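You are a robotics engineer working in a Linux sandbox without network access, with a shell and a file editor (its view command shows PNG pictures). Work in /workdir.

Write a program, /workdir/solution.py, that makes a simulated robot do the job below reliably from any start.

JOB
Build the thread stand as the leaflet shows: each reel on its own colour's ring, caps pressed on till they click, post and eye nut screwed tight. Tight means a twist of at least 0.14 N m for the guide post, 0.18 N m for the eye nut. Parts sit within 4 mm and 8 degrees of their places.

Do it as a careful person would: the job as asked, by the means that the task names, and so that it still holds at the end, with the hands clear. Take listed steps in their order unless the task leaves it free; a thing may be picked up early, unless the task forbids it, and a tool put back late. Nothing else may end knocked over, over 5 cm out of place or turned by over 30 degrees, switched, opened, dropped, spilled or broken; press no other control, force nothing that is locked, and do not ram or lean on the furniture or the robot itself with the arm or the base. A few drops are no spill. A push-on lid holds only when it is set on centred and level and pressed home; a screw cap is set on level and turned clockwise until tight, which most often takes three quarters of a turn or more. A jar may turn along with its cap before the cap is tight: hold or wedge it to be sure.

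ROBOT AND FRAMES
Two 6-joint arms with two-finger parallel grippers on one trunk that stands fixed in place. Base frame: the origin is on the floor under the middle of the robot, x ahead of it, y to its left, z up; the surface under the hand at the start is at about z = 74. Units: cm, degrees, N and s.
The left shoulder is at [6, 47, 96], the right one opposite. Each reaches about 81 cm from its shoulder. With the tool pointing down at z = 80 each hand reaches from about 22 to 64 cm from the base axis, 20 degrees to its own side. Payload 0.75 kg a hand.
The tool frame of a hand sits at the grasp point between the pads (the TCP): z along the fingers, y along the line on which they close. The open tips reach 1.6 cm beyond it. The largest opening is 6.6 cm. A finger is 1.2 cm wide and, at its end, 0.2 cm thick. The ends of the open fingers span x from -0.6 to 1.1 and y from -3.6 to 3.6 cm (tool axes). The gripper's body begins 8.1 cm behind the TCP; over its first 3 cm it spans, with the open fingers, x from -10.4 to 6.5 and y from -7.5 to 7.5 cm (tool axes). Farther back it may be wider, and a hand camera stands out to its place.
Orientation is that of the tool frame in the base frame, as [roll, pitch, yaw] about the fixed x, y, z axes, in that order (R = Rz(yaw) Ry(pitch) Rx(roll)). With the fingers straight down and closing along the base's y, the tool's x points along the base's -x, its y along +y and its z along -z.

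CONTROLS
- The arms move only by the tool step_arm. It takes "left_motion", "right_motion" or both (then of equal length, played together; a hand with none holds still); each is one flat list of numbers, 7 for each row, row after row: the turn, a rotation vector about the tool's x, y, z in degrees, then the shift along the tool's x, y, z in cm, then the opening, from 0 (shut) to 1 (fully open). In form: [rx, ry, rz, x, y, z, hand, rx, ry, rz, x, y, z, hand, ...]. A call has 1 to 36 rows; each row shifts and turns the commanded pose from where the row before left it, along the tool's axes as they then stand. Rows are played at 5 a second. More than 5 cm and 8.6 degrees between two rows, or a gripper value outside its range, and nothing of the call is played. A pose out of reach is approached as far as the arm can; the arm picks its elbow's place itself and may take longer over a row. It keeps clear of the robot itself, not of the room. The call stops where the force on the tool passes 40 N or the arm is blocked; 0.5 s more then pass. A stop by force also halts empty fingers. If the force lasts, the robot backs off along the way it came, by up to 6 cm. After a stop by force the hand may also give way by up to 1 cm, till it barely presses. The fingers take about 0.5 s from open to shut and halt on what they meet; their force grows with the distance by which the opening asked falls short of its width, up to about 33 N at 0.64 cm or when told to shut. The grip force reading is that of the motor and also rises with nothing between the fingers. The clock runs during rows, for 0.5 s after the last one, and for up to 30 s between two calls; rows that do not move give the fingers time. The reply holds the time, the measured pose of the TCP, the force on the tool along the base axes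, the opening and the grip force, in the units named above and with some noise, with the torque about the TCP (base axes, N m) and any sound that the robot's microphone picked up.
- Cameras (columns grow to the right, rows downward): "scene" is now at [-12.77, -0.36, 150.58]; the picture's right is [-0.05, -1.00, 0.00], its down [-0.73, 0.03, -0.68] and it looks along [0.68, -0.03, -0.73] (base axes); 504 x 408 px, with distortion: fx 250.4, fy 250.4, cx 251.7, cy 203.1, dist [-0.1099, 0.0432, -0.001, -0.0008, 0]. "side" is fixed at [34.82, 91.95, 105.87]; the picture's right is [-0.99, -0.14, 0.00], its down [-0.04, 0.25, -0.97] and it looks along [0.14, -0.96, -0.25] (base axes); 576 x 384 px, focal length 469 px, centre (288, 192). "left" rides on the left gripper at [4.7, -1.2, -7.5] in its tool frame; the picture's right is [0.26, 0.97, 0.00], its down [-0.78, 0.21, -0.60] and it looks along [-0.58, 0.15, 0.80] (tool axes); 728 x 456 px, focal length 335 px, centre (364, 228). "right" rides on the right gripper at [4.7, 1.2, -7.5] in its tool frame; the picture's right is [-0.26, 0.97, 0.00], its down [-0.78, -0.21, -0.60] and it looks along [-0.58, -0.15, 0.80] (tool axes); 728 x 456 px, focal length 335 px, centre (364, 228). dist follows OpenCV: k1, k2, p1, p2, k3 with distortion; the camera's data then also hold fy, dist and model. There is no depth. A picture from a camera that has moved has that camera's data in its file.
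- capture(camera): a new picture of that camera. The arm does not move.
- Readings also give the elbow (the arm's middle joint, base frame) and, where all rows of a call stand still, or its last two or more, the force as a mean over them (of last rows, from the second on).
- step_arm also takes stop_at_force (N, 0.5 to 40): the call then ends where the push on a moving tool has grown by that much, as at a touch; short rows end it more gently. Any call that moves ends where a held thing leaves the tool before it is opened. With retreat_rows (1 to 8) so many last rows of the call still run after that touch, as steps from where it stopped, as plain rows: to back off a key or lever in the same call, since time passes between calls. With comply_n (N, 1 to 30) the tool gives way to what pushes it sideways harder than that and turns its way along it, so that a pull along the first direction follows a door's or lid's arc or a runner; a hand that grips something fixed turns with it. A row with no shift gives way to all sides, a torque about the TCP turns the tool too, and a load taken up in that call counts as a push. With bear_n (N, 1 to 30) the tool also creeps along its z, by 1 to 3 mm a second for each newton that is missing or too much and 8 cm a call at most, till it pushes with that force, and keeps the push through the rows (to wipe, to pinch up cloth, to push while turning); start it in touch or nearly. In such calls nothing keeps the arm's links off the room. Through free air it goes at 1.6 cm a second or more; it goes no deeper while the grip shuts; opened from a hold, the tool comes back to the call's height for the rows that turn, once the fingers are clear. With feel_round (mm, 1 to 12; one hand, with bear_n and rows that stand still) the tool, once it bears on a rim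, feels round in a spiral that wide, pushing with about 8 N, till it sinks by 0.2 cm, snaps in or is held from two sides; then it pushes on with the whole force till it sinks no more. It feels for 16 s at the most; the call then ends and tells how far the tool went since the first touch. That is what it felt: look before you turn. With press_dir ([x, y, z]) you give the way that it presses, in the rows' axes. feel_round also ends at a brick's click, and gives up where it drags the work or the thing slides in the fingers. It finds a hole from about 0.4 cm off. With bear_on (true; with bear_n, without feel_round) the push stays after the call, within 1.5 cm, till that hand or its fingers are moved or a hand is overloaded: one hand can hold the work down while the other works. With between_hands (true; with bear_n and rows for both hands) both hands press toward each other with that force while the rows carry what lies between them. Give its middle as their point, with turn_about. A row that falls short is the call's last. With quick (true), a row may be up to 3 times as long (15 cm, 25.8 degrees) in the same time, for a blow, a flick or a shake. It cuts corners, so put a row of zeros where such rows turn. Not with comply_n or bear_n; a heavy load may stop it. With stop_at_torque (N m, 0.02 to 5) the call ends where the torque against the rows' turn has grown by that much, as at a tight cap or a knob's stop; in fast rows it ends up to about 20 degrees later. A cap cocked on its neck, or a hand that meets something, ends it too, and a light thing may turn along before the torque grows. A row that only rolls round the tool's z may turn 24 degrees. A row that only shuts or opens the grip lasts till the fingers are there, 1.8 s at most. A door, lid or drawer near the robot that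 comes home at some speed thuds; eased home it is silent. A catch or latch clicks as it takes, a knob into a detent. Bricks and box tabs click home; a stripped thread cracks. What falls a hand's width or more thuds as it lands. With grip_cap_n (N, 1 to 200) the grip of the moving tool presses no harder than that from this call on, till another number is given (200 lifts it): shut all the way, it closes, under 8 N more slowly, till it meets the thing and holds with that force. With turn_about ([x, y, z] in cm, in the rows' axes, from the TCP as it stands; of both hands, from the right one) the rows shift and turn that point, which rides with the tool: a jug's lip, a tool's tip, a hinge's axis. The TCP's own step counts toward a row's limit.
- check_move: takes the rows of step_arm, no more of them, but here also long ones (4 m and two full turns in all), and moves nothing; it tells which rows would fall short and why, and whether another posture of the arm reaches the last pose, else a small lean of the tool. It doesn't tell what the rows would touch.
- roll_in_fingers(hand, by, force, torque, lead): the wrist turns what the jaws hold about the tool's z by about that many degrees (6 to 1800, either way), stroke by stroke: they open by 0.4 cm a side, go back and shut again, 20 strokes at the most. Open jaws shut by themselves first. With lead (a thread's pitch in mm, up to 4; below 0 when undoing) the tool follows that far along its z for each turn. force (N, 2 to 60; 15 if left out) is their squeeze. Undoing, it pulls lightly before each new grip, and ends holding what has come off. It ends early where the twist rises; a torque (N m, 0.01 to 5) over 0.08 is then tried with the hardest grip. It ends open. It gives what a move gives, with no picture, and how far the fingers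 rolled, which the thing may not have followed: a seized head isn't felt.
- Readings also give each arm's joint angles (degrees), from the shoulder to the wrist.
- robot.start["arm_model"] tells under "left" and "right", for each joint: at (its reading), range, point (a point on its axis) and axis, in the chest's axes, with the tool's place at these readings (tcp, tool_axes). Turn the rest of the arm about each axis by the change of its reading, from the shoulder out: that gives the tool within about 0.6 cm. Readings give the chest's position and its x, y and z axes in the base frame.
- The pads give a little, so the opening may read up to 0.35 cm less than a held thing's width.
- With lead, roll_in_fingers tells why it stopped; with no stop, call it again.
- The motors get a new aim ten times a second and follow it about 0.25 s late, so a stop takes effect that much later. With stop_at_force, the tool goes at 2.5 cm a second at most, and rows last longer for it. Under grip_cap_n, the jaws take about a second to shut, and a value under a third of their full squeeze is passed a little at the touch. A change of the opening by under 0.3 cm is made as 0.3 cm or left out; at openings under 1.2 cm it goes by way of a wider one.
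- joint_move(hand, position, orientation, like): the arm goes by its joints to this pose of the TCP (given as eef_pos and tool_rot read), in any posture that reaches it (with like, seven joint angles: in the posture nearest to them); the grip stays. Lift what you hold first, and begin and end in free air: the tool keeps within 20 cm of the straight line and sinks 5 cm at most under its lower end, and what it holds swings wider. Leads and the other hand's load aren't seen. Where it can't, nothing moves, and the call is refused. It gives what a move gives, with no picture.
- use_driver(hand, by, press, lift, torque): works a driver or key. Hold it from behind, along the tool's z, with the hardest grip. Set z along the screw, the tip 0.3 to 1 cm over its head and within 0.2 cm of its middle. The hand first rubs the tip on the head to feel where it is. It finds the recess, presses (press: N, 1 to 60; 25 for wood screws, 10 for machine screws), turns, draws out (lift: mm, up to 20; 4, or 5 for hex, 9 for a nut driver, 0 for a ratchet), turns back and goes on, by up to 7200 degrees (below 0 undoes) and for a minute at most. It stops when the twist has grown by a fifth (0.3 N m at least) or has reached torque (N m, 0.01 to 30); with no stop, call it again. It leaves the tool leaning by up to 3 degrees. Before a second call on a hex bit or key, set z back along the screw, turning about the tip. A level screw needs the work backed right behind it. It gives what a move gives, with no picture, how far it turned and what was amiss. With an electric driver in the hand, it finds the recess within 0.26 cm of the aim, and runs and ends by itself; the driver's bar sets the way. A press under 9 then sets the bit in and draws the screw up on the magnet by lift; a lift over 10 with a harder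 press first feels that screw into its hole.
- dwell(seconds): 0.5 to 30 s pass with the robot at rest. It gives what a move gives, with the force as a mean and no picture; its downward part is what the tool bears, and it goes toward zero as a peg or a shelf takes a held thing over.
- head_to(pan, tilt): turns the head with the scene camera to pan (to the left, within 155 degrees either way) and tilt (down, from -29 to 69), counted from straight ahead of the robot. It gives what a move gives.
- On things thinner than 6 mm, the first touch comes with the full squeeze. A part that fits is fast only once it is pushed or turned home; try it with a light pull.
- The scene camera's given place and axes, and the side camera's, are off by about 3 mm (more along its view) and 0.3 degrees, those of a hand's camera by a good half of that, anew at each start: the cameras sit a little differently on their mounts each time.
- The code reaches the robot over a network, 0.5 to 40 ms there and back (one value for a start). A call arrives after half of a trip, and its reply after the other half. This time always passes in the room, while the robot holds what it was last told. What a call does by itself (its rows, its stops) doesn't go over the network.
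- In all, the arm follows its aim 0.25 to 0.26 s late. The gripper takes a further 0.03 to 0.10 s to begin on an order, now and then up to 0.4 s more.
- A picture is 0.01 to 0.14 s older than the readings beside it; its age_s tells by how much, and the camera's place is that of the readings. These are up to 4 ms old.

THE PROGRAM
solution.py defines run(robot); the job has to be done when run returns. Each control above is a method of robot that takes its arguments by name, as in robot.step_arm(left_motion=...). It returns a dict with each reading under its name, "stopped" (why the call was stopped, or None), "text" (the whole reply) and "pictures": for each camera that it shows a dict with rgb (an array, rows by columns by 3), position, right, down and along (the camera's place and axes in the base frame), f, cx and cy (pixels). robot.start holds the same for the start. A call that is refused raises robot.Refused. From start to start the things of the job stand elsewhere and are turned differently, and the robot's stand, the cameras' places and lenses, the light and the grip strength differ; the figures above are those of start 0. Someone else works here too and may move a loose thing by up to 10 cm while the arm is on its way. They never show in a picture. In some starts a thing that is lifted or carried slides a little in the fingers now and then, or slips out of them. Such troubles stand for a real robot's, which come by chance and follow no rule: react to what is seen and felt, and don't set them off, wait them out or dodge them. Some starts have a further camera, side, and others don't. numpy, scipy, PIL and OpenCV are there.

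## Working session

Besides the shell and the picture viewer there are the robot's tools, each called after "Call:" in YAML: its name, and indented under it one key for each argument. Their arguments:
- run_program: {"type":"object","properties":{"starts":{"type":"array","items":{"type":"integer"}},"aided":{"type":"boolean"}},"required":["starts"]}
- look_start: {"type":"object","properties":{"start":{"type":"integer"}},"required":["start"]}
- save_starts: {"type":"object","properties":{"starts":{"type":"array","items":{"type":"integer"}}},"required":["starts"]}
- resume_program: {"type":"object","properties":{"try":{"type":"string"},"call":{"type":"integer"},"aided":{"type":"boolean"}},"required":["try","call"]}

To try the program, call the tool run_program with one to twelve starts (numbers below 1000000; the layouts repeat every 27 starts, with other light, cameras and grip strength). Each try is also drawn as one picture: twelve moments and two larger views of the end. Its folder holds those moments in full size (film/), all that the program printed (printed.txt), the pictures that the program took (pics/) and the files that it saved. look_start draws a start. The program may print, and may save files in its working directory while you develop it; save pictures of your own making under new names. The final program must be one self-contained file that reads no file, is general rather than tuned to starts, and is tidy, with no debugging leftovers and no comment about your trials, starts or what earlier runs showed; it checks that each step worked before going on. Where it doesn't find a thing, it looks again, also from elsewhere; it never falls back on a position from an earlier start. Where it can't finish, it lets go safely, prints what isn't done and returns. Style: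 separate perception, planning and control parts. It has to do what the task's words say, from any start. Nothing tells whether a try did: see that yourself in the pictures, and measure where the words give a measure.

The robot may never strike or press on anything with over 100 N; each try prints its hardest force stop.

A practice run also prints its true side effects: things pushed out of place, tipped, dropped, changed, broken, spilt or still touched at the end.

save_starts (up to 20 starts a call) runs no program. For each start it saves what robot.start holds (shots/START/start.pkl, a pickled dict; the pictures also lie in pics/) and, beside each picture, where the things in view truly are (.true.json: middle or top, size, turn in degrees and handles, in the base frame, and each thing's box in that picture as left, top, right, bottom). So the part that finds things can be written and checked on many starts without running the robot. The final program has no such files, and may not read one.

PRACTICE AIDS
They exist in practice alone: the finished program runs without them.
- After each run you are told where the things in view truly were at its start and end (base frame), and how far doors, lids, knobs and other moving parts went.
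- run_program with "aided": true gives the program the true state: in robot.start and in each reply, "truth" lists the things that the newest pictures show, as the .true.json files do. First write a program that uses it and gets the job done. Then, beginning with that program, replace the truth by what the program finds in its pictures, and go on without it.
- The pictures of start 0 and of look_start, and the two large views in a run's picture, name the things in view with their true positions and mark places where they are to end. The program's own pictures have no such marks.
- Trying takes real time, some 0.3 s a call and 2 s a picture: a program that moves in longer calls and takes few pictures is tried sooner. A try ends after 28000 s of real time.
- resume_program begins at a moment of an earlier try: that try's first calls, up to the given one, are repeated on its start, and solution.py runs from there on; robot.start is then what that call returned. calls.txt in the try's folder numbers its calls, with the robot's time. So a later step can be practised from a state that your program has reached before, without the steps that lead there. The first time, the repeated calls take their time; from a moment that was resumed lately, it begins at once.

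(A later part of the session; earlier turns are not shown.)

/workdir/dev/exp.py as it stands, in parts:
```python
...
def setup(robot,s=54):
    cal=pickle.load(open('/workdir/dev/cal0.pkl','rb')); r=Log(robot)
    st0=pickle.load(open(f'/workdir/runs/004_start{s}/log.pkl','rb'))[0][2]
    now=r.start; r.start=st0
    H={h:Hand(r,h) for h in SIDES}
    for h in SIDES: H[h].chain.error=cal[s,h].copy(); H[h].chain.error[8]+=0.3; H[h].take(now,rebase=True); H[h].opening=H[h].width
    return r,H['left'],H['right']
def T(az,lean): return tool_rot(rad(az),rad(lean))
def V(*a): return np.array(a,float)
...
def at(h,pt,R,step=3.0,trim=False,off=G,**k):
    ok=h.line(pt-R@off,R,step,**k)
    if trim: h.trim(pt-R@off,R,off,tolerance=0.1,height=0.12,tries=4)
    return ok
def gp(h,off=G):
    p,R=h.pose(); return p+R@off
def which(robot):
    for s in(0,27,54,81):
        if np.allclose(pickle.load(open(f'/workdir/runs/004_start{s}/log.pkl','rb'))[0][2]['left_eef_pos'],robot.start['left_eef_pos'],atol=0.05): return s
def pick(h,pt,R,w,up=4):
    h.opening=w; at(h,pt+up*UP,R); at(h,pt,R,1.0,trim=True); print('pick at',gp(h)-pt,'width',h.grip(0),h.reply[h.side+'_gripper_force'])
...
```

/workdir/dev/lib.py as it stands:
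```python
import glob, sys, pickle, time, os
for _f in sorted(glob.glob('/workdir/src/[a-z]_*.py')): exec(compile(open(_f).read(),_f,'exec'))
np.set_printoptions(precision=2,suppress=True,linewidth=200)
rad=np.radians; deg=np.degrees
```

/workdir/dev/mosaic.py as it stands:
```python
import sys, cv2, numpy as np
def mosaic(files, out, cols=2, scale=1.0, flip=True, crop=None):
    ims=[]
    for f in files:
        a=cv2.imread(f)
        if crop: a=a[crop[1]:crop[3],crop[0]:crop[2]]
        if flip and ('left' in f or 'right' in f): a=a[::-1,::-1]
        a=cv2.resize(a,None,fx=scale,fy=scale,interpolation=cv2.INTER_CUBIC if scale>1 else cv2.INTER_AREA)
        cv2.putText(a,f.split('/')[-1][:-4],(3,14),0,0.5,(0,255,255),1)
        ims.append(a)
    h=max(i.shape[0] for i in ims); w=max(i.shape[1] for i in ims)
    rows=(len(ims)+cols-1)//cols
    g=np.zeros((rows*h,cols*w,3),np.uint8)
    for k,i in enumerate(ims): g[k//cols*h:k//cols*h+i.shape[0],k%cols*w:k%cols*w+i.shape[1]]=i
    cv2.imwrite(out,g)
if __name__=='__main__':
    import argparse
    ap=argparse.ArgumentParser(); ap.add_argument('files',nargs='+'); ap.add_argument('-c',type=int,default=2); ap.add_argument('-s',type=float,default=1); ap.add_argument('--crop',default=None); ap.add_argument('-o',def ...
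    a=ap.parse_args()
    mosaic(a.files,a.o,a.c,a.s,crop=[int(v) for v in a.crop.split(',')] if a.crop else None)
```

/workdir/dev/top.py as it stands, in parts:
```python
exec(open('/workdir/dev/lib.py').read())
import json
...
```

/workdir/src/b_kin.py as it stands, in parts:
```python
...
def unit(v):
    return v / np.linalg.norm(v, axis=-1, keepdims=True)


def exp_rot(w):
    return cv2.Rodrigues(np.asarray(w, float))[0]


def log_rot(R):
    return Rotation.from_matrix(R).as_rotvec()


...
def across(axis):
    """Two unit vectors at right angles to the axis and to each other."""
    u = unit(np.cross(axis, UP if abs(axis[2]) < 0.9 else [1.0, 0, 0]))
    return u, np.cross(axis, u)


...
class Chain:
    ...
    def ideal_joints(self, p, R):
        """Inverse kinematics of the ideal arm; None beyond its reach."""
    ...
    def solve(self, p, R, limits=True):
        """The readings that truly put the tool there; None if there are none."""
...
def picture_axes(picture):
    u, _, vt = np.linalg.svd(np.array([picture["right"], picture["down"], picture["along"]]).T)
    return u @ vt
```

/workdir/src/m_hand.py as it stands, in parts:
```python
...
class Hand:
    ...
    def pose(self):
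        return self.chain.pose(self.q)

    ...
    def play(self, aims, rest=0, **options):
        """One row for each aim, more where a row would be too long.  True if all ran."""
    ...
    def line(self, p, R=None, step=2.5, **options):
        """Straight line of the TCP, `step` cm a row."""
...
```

View /workdir/view/m.png

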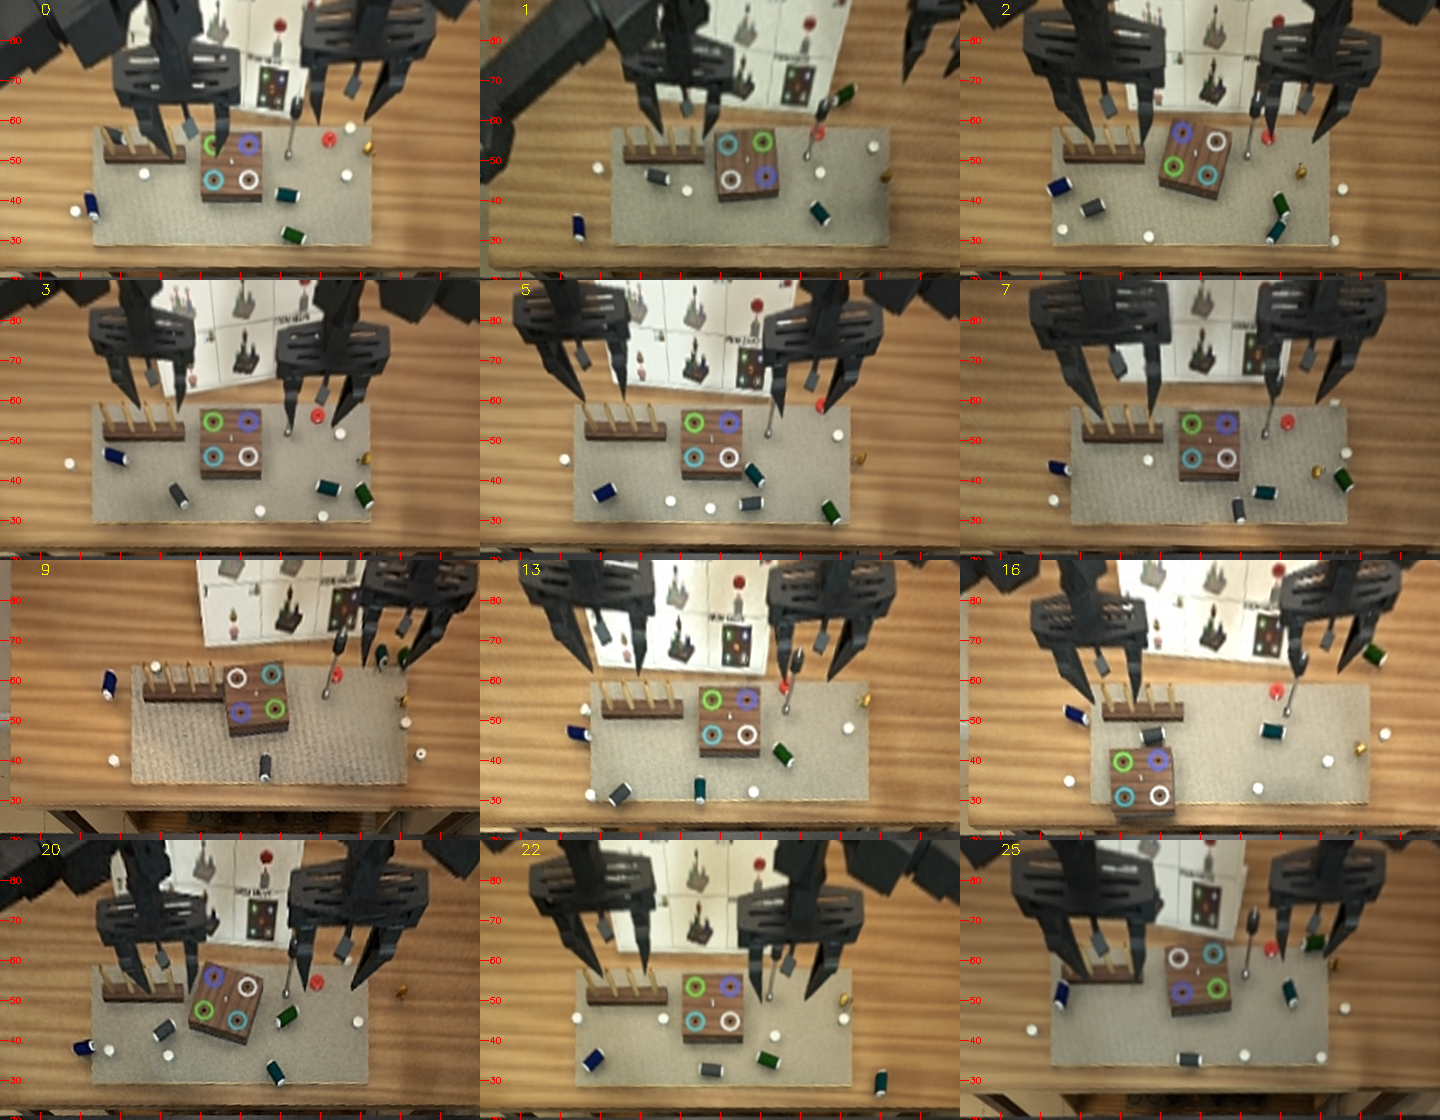

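```bash
cd /workdir; python3 dev/mosaic.py runs/008_start54/pics/{021_left,117_left}.png runs/007_start27/pics/{015_right,030_right,045_right,060_right}.png runs/007_start54/pics/{034_left,070_left}.png -c 4 -s 1.2 --crop 200,40,500,400 -o view/m.png
```

```text
(no output)
```

View /workdir/view/m.png

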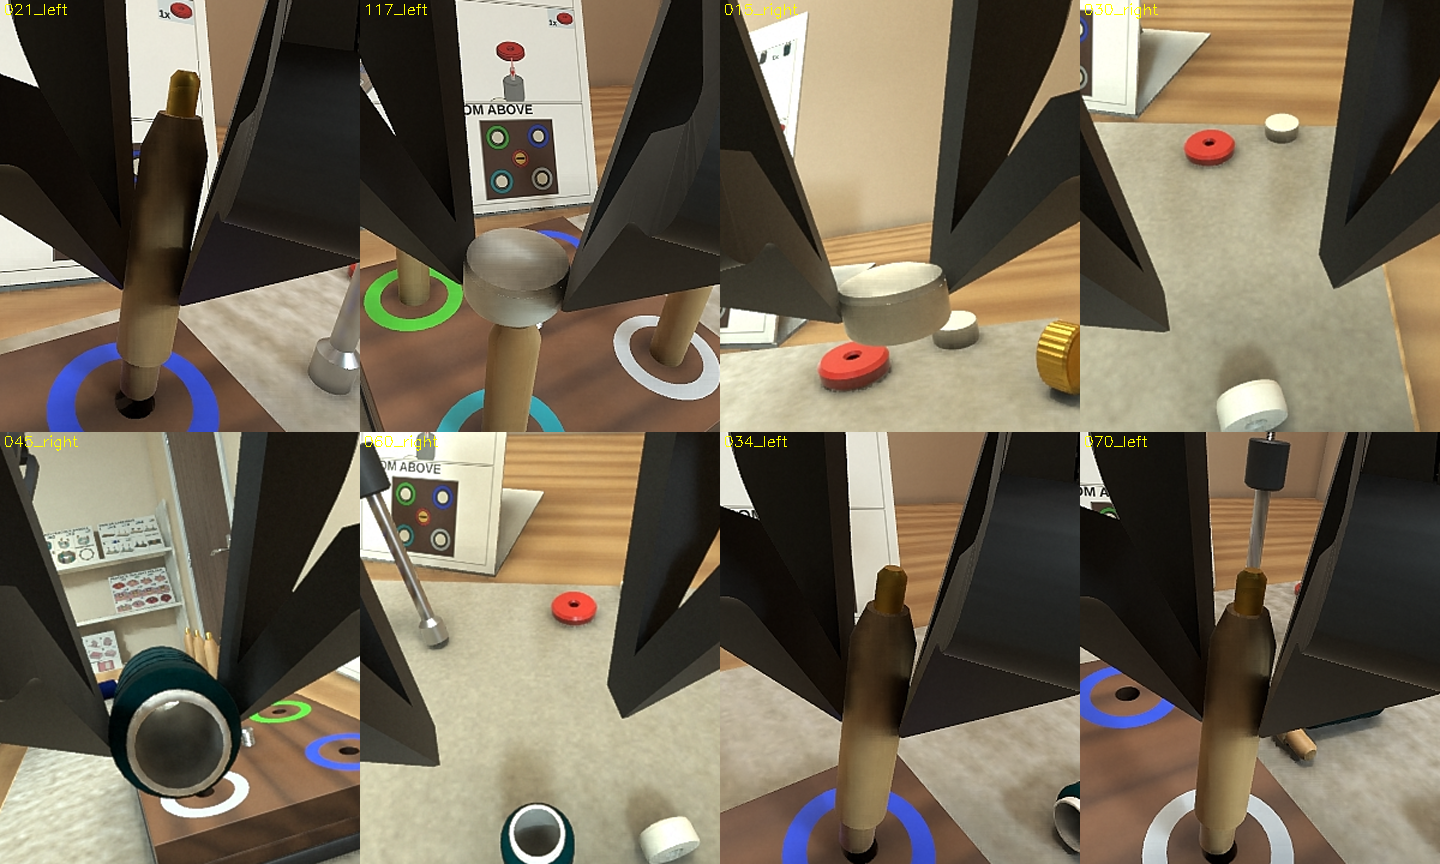

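```bash
cd /workdir; cat > solution.py <<'E'
exec(open('/workdir/dev/exp.py').read())
def run(robot):
    s=which(robot); r,L,Rh=setup(robot,s); out=[]
    Rh.line(V(30,-45,100),T(0,0),4); L.line(V(30,45,100),T(0,0),4)
    def shot(h,tag):
        h.play([],2); p=r.capture(camera=h.side)['pictures'][h.side]
        c,R=p['position'],picture_axes(p); Rt=R@h.chain.eye_rot.T; q=h.chain.ideal_joints(c-Rt@h.chain.eye_at,Rt)
        out.append(dict(tag=tag,side=h.side,pic=p,q=q,eye=h.chain.eye(q),tool=h.chain.pose(q),width=h.width))
    def look(h,pt,az,lean,tag,d=4.5,via=True):
        R=T(az,lean); off=V(0.3,0,d)
        if via: at(h,V(*gp(h)[:2],max(94,gp(h)[2])),h.pose()[1],4); at(h,V(pt[0],pt[1],96),R,4,off=off*0.3)
        at(h,pt,R,3,off=off); shot(h,tag)
    for az,le in((40,10),(10,45),(80,40)): look(Rh,V(40.9,-11.1,76.5),az,le,'reel',5.5)
    for az,le in((30,0),(0,45),(70,40)): look(Rh,V(46.2,-25.9,75.7),az,le,'cap')
    for az,le in((30,10),(30,45)): look(Rh,V(55.4,-21.7,75.5),az,le,'disc')
    for az,le in((20,0),(45,45),(-40,35)): look(Rh,V(51.9,-31.7,76.4),az,le,'nut')
    look(Rh,V(51.5,-11.5,88.5),45,45,'knob'); look(Rh,V(51.5,-11.5,88.5),45,10,'knob',6,False); look(Rh,V(51.5,-11.5,84),45,50,'post',8,False); look(Rh,V(51.5,-11.5,77),60,48,'foot',6,False)
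    at(Rh,V(42,-25,94),T(45,45)); Rh.line(V(30,-45,100),T(0,0),4)
    for az,le in((-45,48),(-45,15)): look(L,V(47.5,2.5,79),az,le,'stud',4.5,az==-45 and le==48)
    look(L,V(51.5,21.5,82),-10,48,'spindle',5); look(L,V(51.5,24,78),-10,40,'rack',12,False); look(L,V(51.5,24,78),-60,10,'rack',14,False)
    R=T(-25,32); at(L,V(51.5,16.5,90),R); pick(L,V(51.5,16.5,79.6),R,3.2,up=6); at(L,V(51.5,16.5,85),R,1.0); at(L,V(51.5,16.5,91),R,2.0); shot(L,'held spindle')
    at(L,V(44,0,95),T(-40,32)); P=gp(L); look(Rh,P-V(0,0,2),60,50,'held spindle other',7)
    pickle.dump(out,open('close.pkl','wb'))
E
```

```text
(no output)
```

Call:
run_program:
  starts: [54]
  aided: true

```text
start 54: the program ran to its end; ended at 149 s after 108 calls; force stops 0; side effects: creel spindle3 is still touched; picture: runs/009_start54/film.png
truly, at the start (base frame, cm): thread stand base middle [47.5, 2.5, 77.2], turned -90.0 degrees; spindle middle [51.5, 31.5, 79.4], turned -90.0 degrees; teal silk reel middle [40.9, -11.1, 76.5], turned -2.0 degrees; spindle middle [51.5, 26.5, 79.4], turned -90.0 degrees; silver silk reel middle [55.5, 31.4, 76.5], turned -2.0 degrees; spindle middle [51.5, 21.5, 79.4], turned -90.0 degrees; blue silk reel middle [38.4, 36.9, 76.5], turned 69.0 degrees; spindle middle [51.5, 16.5, 79.4], turned -90.0 degrees; green silk reel middle [31.0, -12.7, 76.5], turned -3.0 degrees; tension disc middle [55.4, -21.7, 75.5], turned -169.0 degrees; reel cap middle [46.6, 24.1, 75.7], turned 33.0 degrees; reel cap middle [38.1, 41.8, 74.6], turned -128.0 degrees; reel cap middle [57.9, -26.7, 75.7], turned 164.0 degrees; reel cap middle [46.2, -25.9, 75.7], turned 78.0 degrees; guide post middle [51.5, -11.5, 82.7], turned -90.0 degrees; eye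 nut middle [51.9, -31.7, 76.4], turned -133.0 degrees
truly, at the end (base frame, cm): thread stand base middle [47.5, 2.5, 77.2], turned -90.0 degrees; spindle middle [51.5, 31.5, 79.4], turned -90.0 degrees; teal silk reel middle [40.9, -11.1, 76.5], turned -3.0 degrees; spindle middle [51.5, 26.5, 79.4], turned -90.0 degrees; silver silk reel middle [55.5, 31.4, 76.5], turned -3.0 degrees; spindle middle [51.5, 21.5, 79.4], turned -90.0 degrees; blue silk reel middle [38.4, 36.9, 76.5], turned 69.0 degrees; spindle middle [43.7, -0.1, 94.7], turned -105.0 degrees; green silk reel middle [31.0, -12.7, 76.5], turned -4.0 degrees; tension disc middle [55.4, -21.7, 75.5], turned -169.0 degrees; reel cap middle [46.6, 24.1, 75.7], turned 33.0 degrees; reel cap middle [38.1, 41.8, 74.6], turned -128.0 degrees; reel cap middle [57.9, -26.7, 75.7], turned 164.0 degrees; reel cap middle [46.2, -25.9, 75.7], turned 78.0 degrees; guide post middle [51.5, -11.5, 82.7], turned -90.0 degrees; eye nut middle [52.1, -31.8, 76.4], turned -44.0 degrees
   #66 step_arm None ["right hand out of reach, approached as far as the arm can: row 6 (row 6: the arm can't take that pose from this posture; short by 0.4 cm and 2.0 degrees)"]
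   #76 step_arm None ["left hand out of reach, approached as far as the arm can: row 5 (row 5: the arm can't take that pose from this posture; short by 1.5 cm and 4.0 degrees)"]
pick at [ 0.04 -0.01  0.08] width 1.29 33.4
```

```bash
cd /workdir; cat > dev/crops.py <<'E'
exec(open('/workdir/dev/lib.py').read())
D=pickle.load(open('runs/009_start54/close.pkl','rb'))
ims=[]
for i,d in enumerate(D):
    p=d['pic']; c,R=d['eye']; t,Rt=d['tool']; Y=(t+Rt@np.array([0.3,0,4.5])-c)@R; u,v=(p['f']*Y[:2]/Y[2]+[364,228]).astype(int)
    w=100 if d['tag'] not in('post','rack','spindle','held spindle','held spindle other') else 200
    a=np.pad(p['rgb'],((200,200),(200,200),(0,0)))[v+200-w:v+200+w,u+200-w:u+200+w][::-1,::-1,::-1]; a=cv2.resize(a,(290,290),interpolation=cv2.INTER_CUBIC); cv2.putText(a,f"{i} {d['tag']}",(3,14),0,0.5,(0,255,255)); ims.append(a)
while len(ims)%5: ims.append(ims[0]*0)
cv2.imwrite('view/m.png',np.vstack([np.hstack(ims[i:i+5]) for i in range(0,len(ims),5)]))
E
python3 dev/crops.py
```

```text
(no output)
```

View /workdir/view/m.png

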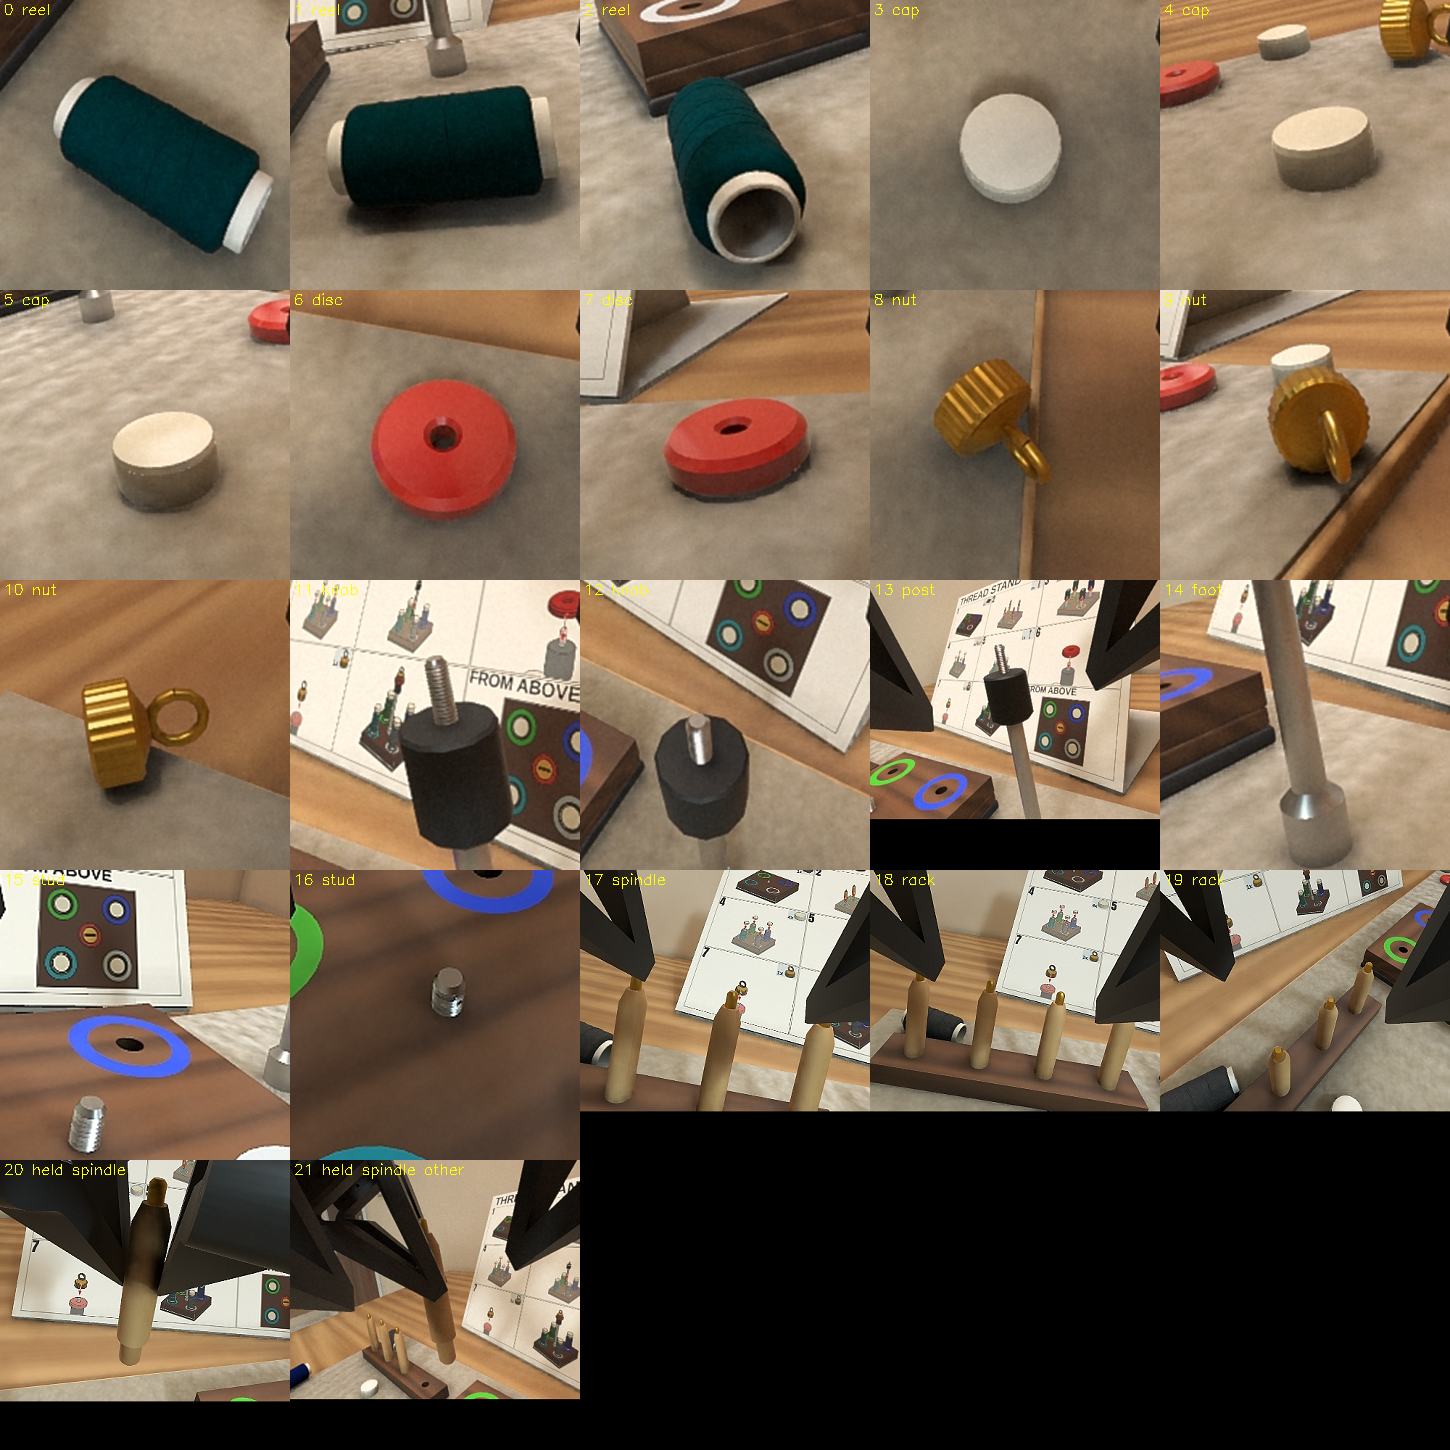

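```bash
cd /workdir; cat > src/c_shapes.py <<'E'


# =============================================================================
# Shapes
# =============================================================================

class Block:
    """A convex solid given by its corners."""

    def __init__(self, corners, planes=None):
        self.corners = np.asarray(corners, float)
        if planes is None:
            planes = np.unique(ConvexHull(self.corners).equations.round(5), axis=0)
        self.planes = planes

    @classmethod
    def box(cls, x, y, z):
        return cls(list(itertools.product(x, y, z)))

    def placed(self, at, rot):
        normals = self.planes[:, :3] @ rot.T
        return Block(at + self.corners @ rot.T, np.c_[normals, self.planes[:, 3] - normals @ at])

    def gap(self, points):
        return (points @ self.planes[:, :3].T + self.planes[:, 3]).max(-1)

    def hides(self, points, eye):
        """Does it stand between each point and the eye?"""
        near = points @ self.planes[:, :3].T + self.planes[:, 3] - 0.05
        far = self.planes[:, :3] @ eye + self.planes[:, 3] - 0.05
        cross = near / np.where(np.abs(near - far) < 1e-9, 1e-9, near - far)
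        enter = np.where((near > 0) & (far <= 0), cross, 0).max(1)
        leave = np.where((near <= 0) & (far > 0), cross, 1).min(1)
        return (enter < leave) & ~((near > 0) & (far > 0)).any(1)


class Shape:
    """A turned solid.  Its outline (radius, height) runs from the underside round
    the outside to the top; `creases` names the corners that show as lines."""

    CELL = 0.02

    def __init__(self, name, outline, creases, length=None):
        self.name = name
        outline = np.array(outline, float)
        self.length = length or outline[:, 1].max()
        self.radius = outline[:, 0].max()
        self.outline = outline - [0, self.length / 2]
        self.creases = creases
        step = np.roll(outline, -1, 0) - outline
        self.normals = unit(np.c_[step[:, 1], -step[:, 0]])
        size = np.ceil(np.array([self.radius + 0.5, self.length + 1]) / self.CELL).astype(int)
        solid = np.zeros(size[::-1], np.uint8)
        cv2.fillPoly(solid, [np.round((outline + [0, 0.5]) / self.CELL).astype(np.int32)], 1)
        self.field = self.CELL * (cv2.distanceTransform(1 - solid, cv2.DIST_L2, 5)
                                  - cv2.distanceTransform(solid, cv2.DIST_L2, 5))

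    def gap(self, r, z):
        z = z + self.length / 2 + 0.5
        rows, columns = self.field.shape
        i = np.clip(z / self.CELL + 0.5, 0, rows - 1).astype(int)
        j = np.minimum(r / self.CELL + 0.5, columns - 1).astype(int)
        return self.field[i, j] + np.hypot(z - i * self.CELL, r - j * self.CELL)


SPINDLE = Shape("spindle", [(0, 0), (0.40, 0), (0.48, 0.1), (0.48, 1.55), (0.68, 1.55), (0.68, 6.6), (0.42, 7.4),
                            (0.25, 7.4), (0.25, 8.15), (0.15, 8.3), (0, 8.3)], (4, 6, 7))
REEL = Shape("reel", [(0.85, 0), (1.03, 0), (1.03, 0.5), (1.2, 0.5), (1.36, 0.8), (1.36, 5.0), (1.2, 5.3),
                      (1.03, 5.3), (1.03, 5.8), (0.85, 5.8)], (0, 1, 2, 7, 8, 9))
CAP = Shape("cap", [(0, 0), (1.25, 0), (1.25, 1.1), (1.18, 1.2), (0, 1.2)], (1, 3))
DISC = Shape("disc", [(0.3, 0), (1.8, 0), (1.8, 0.65), (1.6, 0.9), (0.45, 0.9), (0.3, 0.75)], (1, 2, 3, 4, 5))
NUT = Shape("nut", [(0, 0), (1.15, 0), (1.25, 0.1), (1.25, 1.15), (1.05, 1.35), (0, 1.45)], (1, 3), length=3.1)
POST = Shape("post", [(0, 0), (0.85, 0), (0.85, 1.4), (0.48, 1.9), (0.48, 10.6), (1.25, 10.6), (1.25, 13.4),
                      (1.15, 13.5), (0.3, 13.5), (0.3, 15.1), (0.22, 15.2), (0, 15.2)], (1, 2, 5, 6, 8))
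STUD = Shape("stud", [(0, 0), (0.4, 0), (0.4, 0.88), (0.3, 1.0), (0, 1.0)], (1, 3))


def circle(radius, height, count):
    """Points of a circle round the z axis and its tangents there."""
    a = (np.arange(count) + 0.5) * 2 * np.pi / count
    c, s = np.cos(a), np.sin(a)
    return np.c_[radius * c, radius * s, np.full(count, height)], np.c_[-s, c, 0 * a]


class Part:
    """A shape at a place; `at` is its middle and the z of `rot` its axis."""

    def __init__(self, shape, at, axis=UP, colour=None):
        self.shape, self.colour = shape, colour
        self.at = np.array(at, float)
        self.rot = np.array([*across(unit(np.array(axis, float))), unit(np.array(axis, float))]).T

    @property
    def axis(self):
        return self.rot[:, 2]

    def along(self, height):
        """The point of its axis that far from its lower end."""
        return self.at + (height - self.shape.length / 2) * self.axis

    def placed(self, at, rot):
        return Part(self.shape, at + rot @ self.at, rot @ self.axis, self.colour)

    def gap(self, points):
        d = points - self.at
        z = d @ self.axis
        return self.shape.gap(np.sqrt(np.maximum(np.einsum("...i,...i", d, d) - z * z, 0)), z)

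    def hides(self, points, eye):
        rays = unit(eye - points)
        reach = math.hypot(self.shape.radius, self.shape.length / 2)
        nearest = np.einsum("ij,ij->i", self.at - points, rays)
        travel = np.maximum(nearest - reach, 0.1)
        hidden = np.zeros(len(points), bool)
        for _ in range(14):
            gap = self.gap(points + travel[:, None] * rays)
            hidden |= gap < -0.015
            travel += np.maximum(np.abs(gap), 0.1)
        return hidden

    def lines(self, eye, spacing):
        """Points of the lines that it shows to an eye, and the lines' directions."""
        shape = self.shape
        e = self.rot.T @ (eye - self.at)
        off, toward = max(math.hypot(e[0], e[1]), 1e-6), math.atan2(e[1], e[0])
        points, tangents = [], []
        for i, (r, z) in enumerate(shape.outline):
            if r == 0:
                continue
            p, t = circle(r, z, int(np.clip(2 * np.pi * r / spacing, 10, 56)))
            outward = p[:, :2] @ e[:2] / r - r
            (ar, az), (br, bz) = shape.normals[i - 1], shape.normals[i]
            before, after = ar * outward + az * (e[2] - z) > 0, br * outward + bz * (e[2] - z) > 0
            shown = (before & after) if i in shape.creases else np.zeros(len(p), bool)
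            if ar * bz - az * br > 0:
                shown |= before != after
            points.append(p[shown])
            tangents.append(t[shown])
            r2, z2 = shape.outline[(i + 1) % len(shape.outline)]
            cosine = (r - bz * (e[2] - z) / br) / off if br > 0.3 else 2
            count = int(math.hypot(r2 - r, z2 - z) / spacing + 0.5)
            if abs(cosine) < 1 and count:
                share = (np.arange(count)[:, None] + 0.5) / count
                for a in (toward - math.acos(cosine), toward + math.acos(cosine)):
                    c, s = math.cos(a), math.sin(a)
                    step = np.array([(r2 - r) * c, (r2 - r) * s, z2 - z])
                    points.append([r * c, r * s, z] + share * step)
                    tangents.append(np.tile(unit(step), (count, 1)))
        points, tangents = self.at + np.vstack(points) @ self.rot.T, np.vstack(tangents) @ self.rot.T
        shown = ~self.hides(points, eye)
        return points[shown], tangents[shown]


class Base:
    """The stand's base; `at` is the middle of its top."""

    COLOURS = ("green", "blue", "silver", "teal")
    HOLES = 4.21 * np.array([[1, 1, 0], [1, -1, 0], [-1, -1, 0], [-1, 1, 0]])
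    RING = (1.565, 2.32)
    HEIGHT = 3.3
    BODY = Block.box((-7.5, 7.5), (-7.5, 7.5), (-HEIGHT, 0))

    def __init__(self, at, rot):
        self.at, self.rot = np.array(at, float), rot

    def hole(self, colour):
        return self.at + self.rot @ self.HOLES[self.COLOURS.index(colour)]

    def solids(self):
        return [self.BODY.placed(self.at, self.rot), Part(STUD, self.at + STUD.length / 2 * UP)]

    def lines(self, eye, spacing):
        rings = [circle(r, 0, 36) for r in self.RING]
        points = np.vstack([hole + p for hole in self.HOLES for p, _ in rings])
        tangents = np.vstack([t for _ in self.HOLES for _, t in rings])
        return self.at + points @ self.rot.T, tangents @ self.rot.T
E
cat > src/e_view.py <<'E'


# =============================================================================
# Perception
# =============================================================================

class View:
    """A picture without distortion, the place of its camera, and the robot's own
    solids that stand in it."""

    def __init__(self, picture, at, rot, own=()):
        self.rgb, self.at, self.rot, self.own = picture["rgb"], at, rot, list(own)
        self.focal = picture["f"]
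        self.centre = np.array([picture["cx"], picture["cy"]]) - 0.5
        if np.any(picture.get("dist", 0)):
            lens = np.array([[self.focal, 0, self.centre[0]], [0, picture["fy"], self.centre[1]], [0, 0, 1]])
            self.focal, self.centre = 2 * self.focal, 2 * self.centre
            ideal = np.array([[self.focal, 0, self.centre[0]], [0, self.focal, self.centre[1]], [0, 0, 1]])
            size = (2 * self.rgb.shape[1], 2 * self.rgb.shape[0])
            maps = cv2.initUndistortRectifyMap(lens, np.array(picture["dist"], float), None, ideal, size, cv2.CV_32FC1)
            self.rgb = cv2.remap(self.rgb, *maps, cv2.INTER_CUBIC)

    def project(self, points):
        c = (points - self.at) @ self.rot
        return self.centre + self.focal * c[..., :2] / np.maximum(c[..., 2:], 0.1)

    def ray(self, pixel):
        d = (np.asarray(pixel, float) - self.centre) / self.focal
        return unit(np.concatenate([d, np.ones_like(d[..., :1])], -1)) @ self.rot.T

    def on_level(self, pixel, z):
        ray = self.ray(pixel)
        return self.at + ray * (z - self.at[2]) / ray[..., 2:]

    def sample(self, pixels):
        flat = pixels.reshape(len(pixels), -1, 2).astype(np.float32)
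        colours = cv2.remap(self.rgb, flat, None, cv2.INTER_LINEAR, borderMode=cv2.BORDER_REPLICATE)
        return colours.reshape(*pixels.shape[:-1], 3).astype(np.float32)

    def shows(self, points, solids=(), border=3):
        """Which points lie in the picture with nothing in front of them."""
        pixels = self.project(points)
        shown = np.all((pixels > border) & (pixels < np.array(self.rgb.shape[1::-1]) - 1 - border), 1)
        for solid in [*self.own, *solids]:
            if shown.any():
                shown[shown] = ~solid.hides(points[shown], self.at)
        return shown

    def edges(self, thing, solids, reach):
        """Look across each line of the thing for edges, `reach` pixels to either side.
        Gives how each line moves with the thing, and the edges' offsets and strengths."""
        points, tangents = thing.lines(self.at, 4 * np.linalg.norm(thing.at - self.at) / self.focal)
        shown = self.shows(points, solids)
        points, tangents = points[shown], tangents[shown]
        steps = np.arange(-reach - 1.5, reach + 1.6, 0.5)
        if not len(points):
            return np.zeros((0, 6)), np.zeros((0, len(steps) - 6)), np.zeros((0, len(steps) - 6))
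        pixels = self.project(points)
        along = unit(self.project(points + 0.01 * tangents) - pixels + 1e-9)
        normal = along[:, ::-1] * [1, -1]
        grid = (pixels[:, None, None] + steps[:, None, None] * normal[:, None, None]
                + np.arange(-1.5, 1.6)[:, None] * along[:, None, None])
        profile = self.sample(grid).mean(2)
        change = (profile[:, 4:] + profile[:, 3:-1] - profile[:, 1:-3] - profile[:, :-4]) / 3
        slope = np.linalg.norm(change, axis=2) / (6 + 0.03 * profile[:, 2:-2].mean(2))
        left, middle, right = slope[:, :-2], slope[:, 1:-1], slope[:, 2:]
        peak = (middle > left) & (middle >= right)
        offsets = steps[3:-3] + 0.25 * peak * (left - right) / np.minimum(left - 2 * middle + right, -1e-6)
        strengths = peak * middle ** 3 / (middle ** 3 + 1)
        c = (points - self.at) @ self.rot
        push = np.c_[normal, -np.einsum("ij,ij->i", normal, c[:, :2]) / c[:, 2]] * self.focal / c[:, 2:] @ self.rot.T
        return np.c_[push, np.cross(points - thing.at, push)], offsets, strengths


class Fit:
    """Moves a thing till its lines lie on the pictures' edges.  `spread` says how far
    it may shift and turn from where it was, along the axes `frame`."""

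    NOISE = 1.0     # pixels; neighbouring points of a line err together

    def __init__(self, thing, views, solids, spread, reaches=(6, 3, 2), frame=np.eye(3)):
        axes = np.kron(np.eye(2), frame)
        prior = axes @ np.diag(1 / np.square(spread)) @ axes.T
        at, rot = thing.at.copy(), thing.rot.copy()
        for reach in reaches:
            moves, offsets, strengths = map(np.vstack, zip(*[v.edges(thing, solids, reach) for v in views]))
            gone = np.r_[thing.at - at, log_rot(thing.rot @ rot.T)]
            step = np.zeros(6)
            for width in np.geomspace(reach / 2, max(0.6, reach / 5), 6):
                weights = strengths * np.exp(-0.5 * np.square((offsets - (moves @ step)[:, None]) / width))
                total = weights.sum(1) + 1e-9
                trust = total / (total + 0.25) / max(self.NOISE, width) ** 2
                self.information = moves.T @ (moves * trust[:, None])
                pull = moves.T @ (trust * (weights * offsets).sum(1) / total)
                step = np.linalg.solve(self.information + prior, pull - prior @ gone)
            thing.at, thing.rot = thing.at + step[:3], exp_rot(step[3:]) @ thing.rot
        near = strengths * np.exp(-0.5 * np.square((offsets - (moves @ step)[:, None]) / 0.8))
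        self.thing, self.count = thing, len(moves)
        self.support = near.max(1).sum() / (self.count + 5)
        self.doubt = np.sqrt(np.diag(np.linalg.inv(self.information + prior)))
E
cat > dev/draw.py <<'E'
def overlay(view,things,solids=(),w=None,size=400,centre=None,text='',flip=True):
    c=view.project(things[0].at if centre is None else centre)
    if w is None:
        t=things[0]; w=int((np.hypot(t.shape.radius,t.shape.length/2) if hasattr(t,'shape') else 9)*1.25*view.focal/np.linalg.norm(t.at-view.at))+4
    k=size/(2*w); M=np.array([[k,0,size/2-k*c[0]],[0,k,size/2-k*c[1]]])
    if flip: M=np.array([[-k,0,size/2+k*c[0]],[0,-k,size/2+k*c[1]]])
    im=cv2.warpAffine(view.rgb,M,(size,size),flags=cv2.INTER_CUBIC)[...,::-1].copy()
    for t in things:
        p,_=t.lines(view.at,3*np.linalg.norm(t.at-view.at)/view.focal); p=p[view.shows(p,solids)]
        for u in view.project(p)@M[:,:2].T+M[:,2]: cv2.circle(im,tuple(np.round(u*16).astype(int)),14,(255,0,255),-1,cv2.LINE_AA,4)
    for i,l in enumerate(text.split('\n')): cv2.putText(im,l,(3,13+13*i),0,0.42,(0,255,255))
    return im
def sheet(ims,cols,out='/workdir/view/m.png'):
    ims=list(ims)
    while len(ims)%cols: ims.append(ims[0]*0)
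    cv2.imwrite(out,np.vstack([np.hstack(ims[i:i+cols]) for i in range(0,len(ims),cols)]))
V=lambda *a: np.array(a,float)
E
cat >> dev/lib.py <<'E'
exec(open('/workdir/dev/draw.py').read())
E
cat > dev/prof.py <<'E'
exec(open('/workdir/dev/lib.py').read())
D=pickle.load(open('runs/009_start54/close.pkl','rb'))
W=[View(d['pic'],*d['eye']) for d in D]
def ax(a): return V(np.cos(rad(a)),np.sin(rad(a)),0)
t,R=D[20]['tool']
S=[(Part(REEL,V(40.9,-11.1,76.5),ax(87)),[0,1,2]),(Part(CAP,V(46.2,-25.9,75.7)),[3,4,5]),(Part(DISC,V(55.4,-21.7,75.55)),[6,7]),(Part(NUT,V(52.1,-31.8,76.4),ax(-135)),[8,9,10]),
(Part(POST,V(51.5,-11.5,82.7)),[11,12,13,14]),(Part(STUD,V(47.5,2.5,78.9)),[15,16]),(Part(SPINDLE,V(51.5,21.5,79.35)),[17,18]),(Part(SPINDLE,t+R@V(.45,0,1.1)-V(0,0,.3)),[20])]
ims=[]
for p,ix in S:
    t0=time.time(); f=Fit(p,[W[i] for i in ix],[],[.5,.5,.5,.1,.1,.1],(12,8,5,3,2)); print(p.shape.name,p.at,p.axis,f.count,round(f.support,2),round(time.time()-t0,3))
    for i in ix:
        q=p.placed(V(0,0,0),np.eye(3)); f=Fit(q,[W[i]],[],[.15,.15,.15,.03,.03,.03],(6,3,2)); print('    ',q.at-p.at,round(f.support,2))
        ims.append(overlay(W[i],[q],size=290,text=str(i)))
sheet(ims,5)
E
python3 dev/prof.py
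```

```text
reel [ 40.86 -11.14  76.52] [0.15 0.99 0.02] 438 0.55 0.065
     [-0.04 -0.05  0.1 ] 0.7
     [-0.02  0.01 -0.  ] 0.61
     [ 0.05  0.16 -0.05] 0.59
cap [ 46.19 -25.93  75.53] [-0.03 -0.    1.  ] 298 0.64 0.041
     [-0.03 -0.01  0.12] 0.78
     [-0.13 -0.    0.04] 0.68
     [-0.07 -0.06  0.07] 0.67
disc [ 55.38 -21.75  75.49] [-0.02 -0.    1.  ] 318 0.61 0.041
     [-0.05 -0.01  0.12] 0.62
     [-0.08 -0.04  0.03] 0.74
nut [ 51.96 -31.69  76.23] [-0.66 -0.74 -0.09] 261 0.58 0.039
     [-0.06  0.01  0.11] 0.61
     [-0.09 -0.05  0.03] 0.71
     [-0.02  0.02  0.07] 0.53
post [ 51.42 -11.65  82.76] [0.01 0.01 1.  ] 762 0.65 0.099
     [0.04 0.06 0.01] 0.67
     [-0.03  0.05  0.17] 0.66
     [ 0.07  0.06 -0.02] 0.72
     [0.01 0.   0.03] 0.73
stud [47.51  2.53 78.96] [-0.05 -0.06  1.  ] 67 0.51 0.019
     [0.02 0.11 0.07] 0.65
     [-0.03 -0.01  0.01] 0.72
spindle [51.26 21.51 79.59] [-0.01  0.    1.  ] 199 0.62 0.026
     [-0.28  0.01  0.1 ] 0.82
     [-0.12  0.05  0.1 ] 0.62
spindle [50.95 16.69 91.19] [-0.06 -0.01  1.  ] 176 0.7 0.017
     [-0.  0.  0.] 0.7
```

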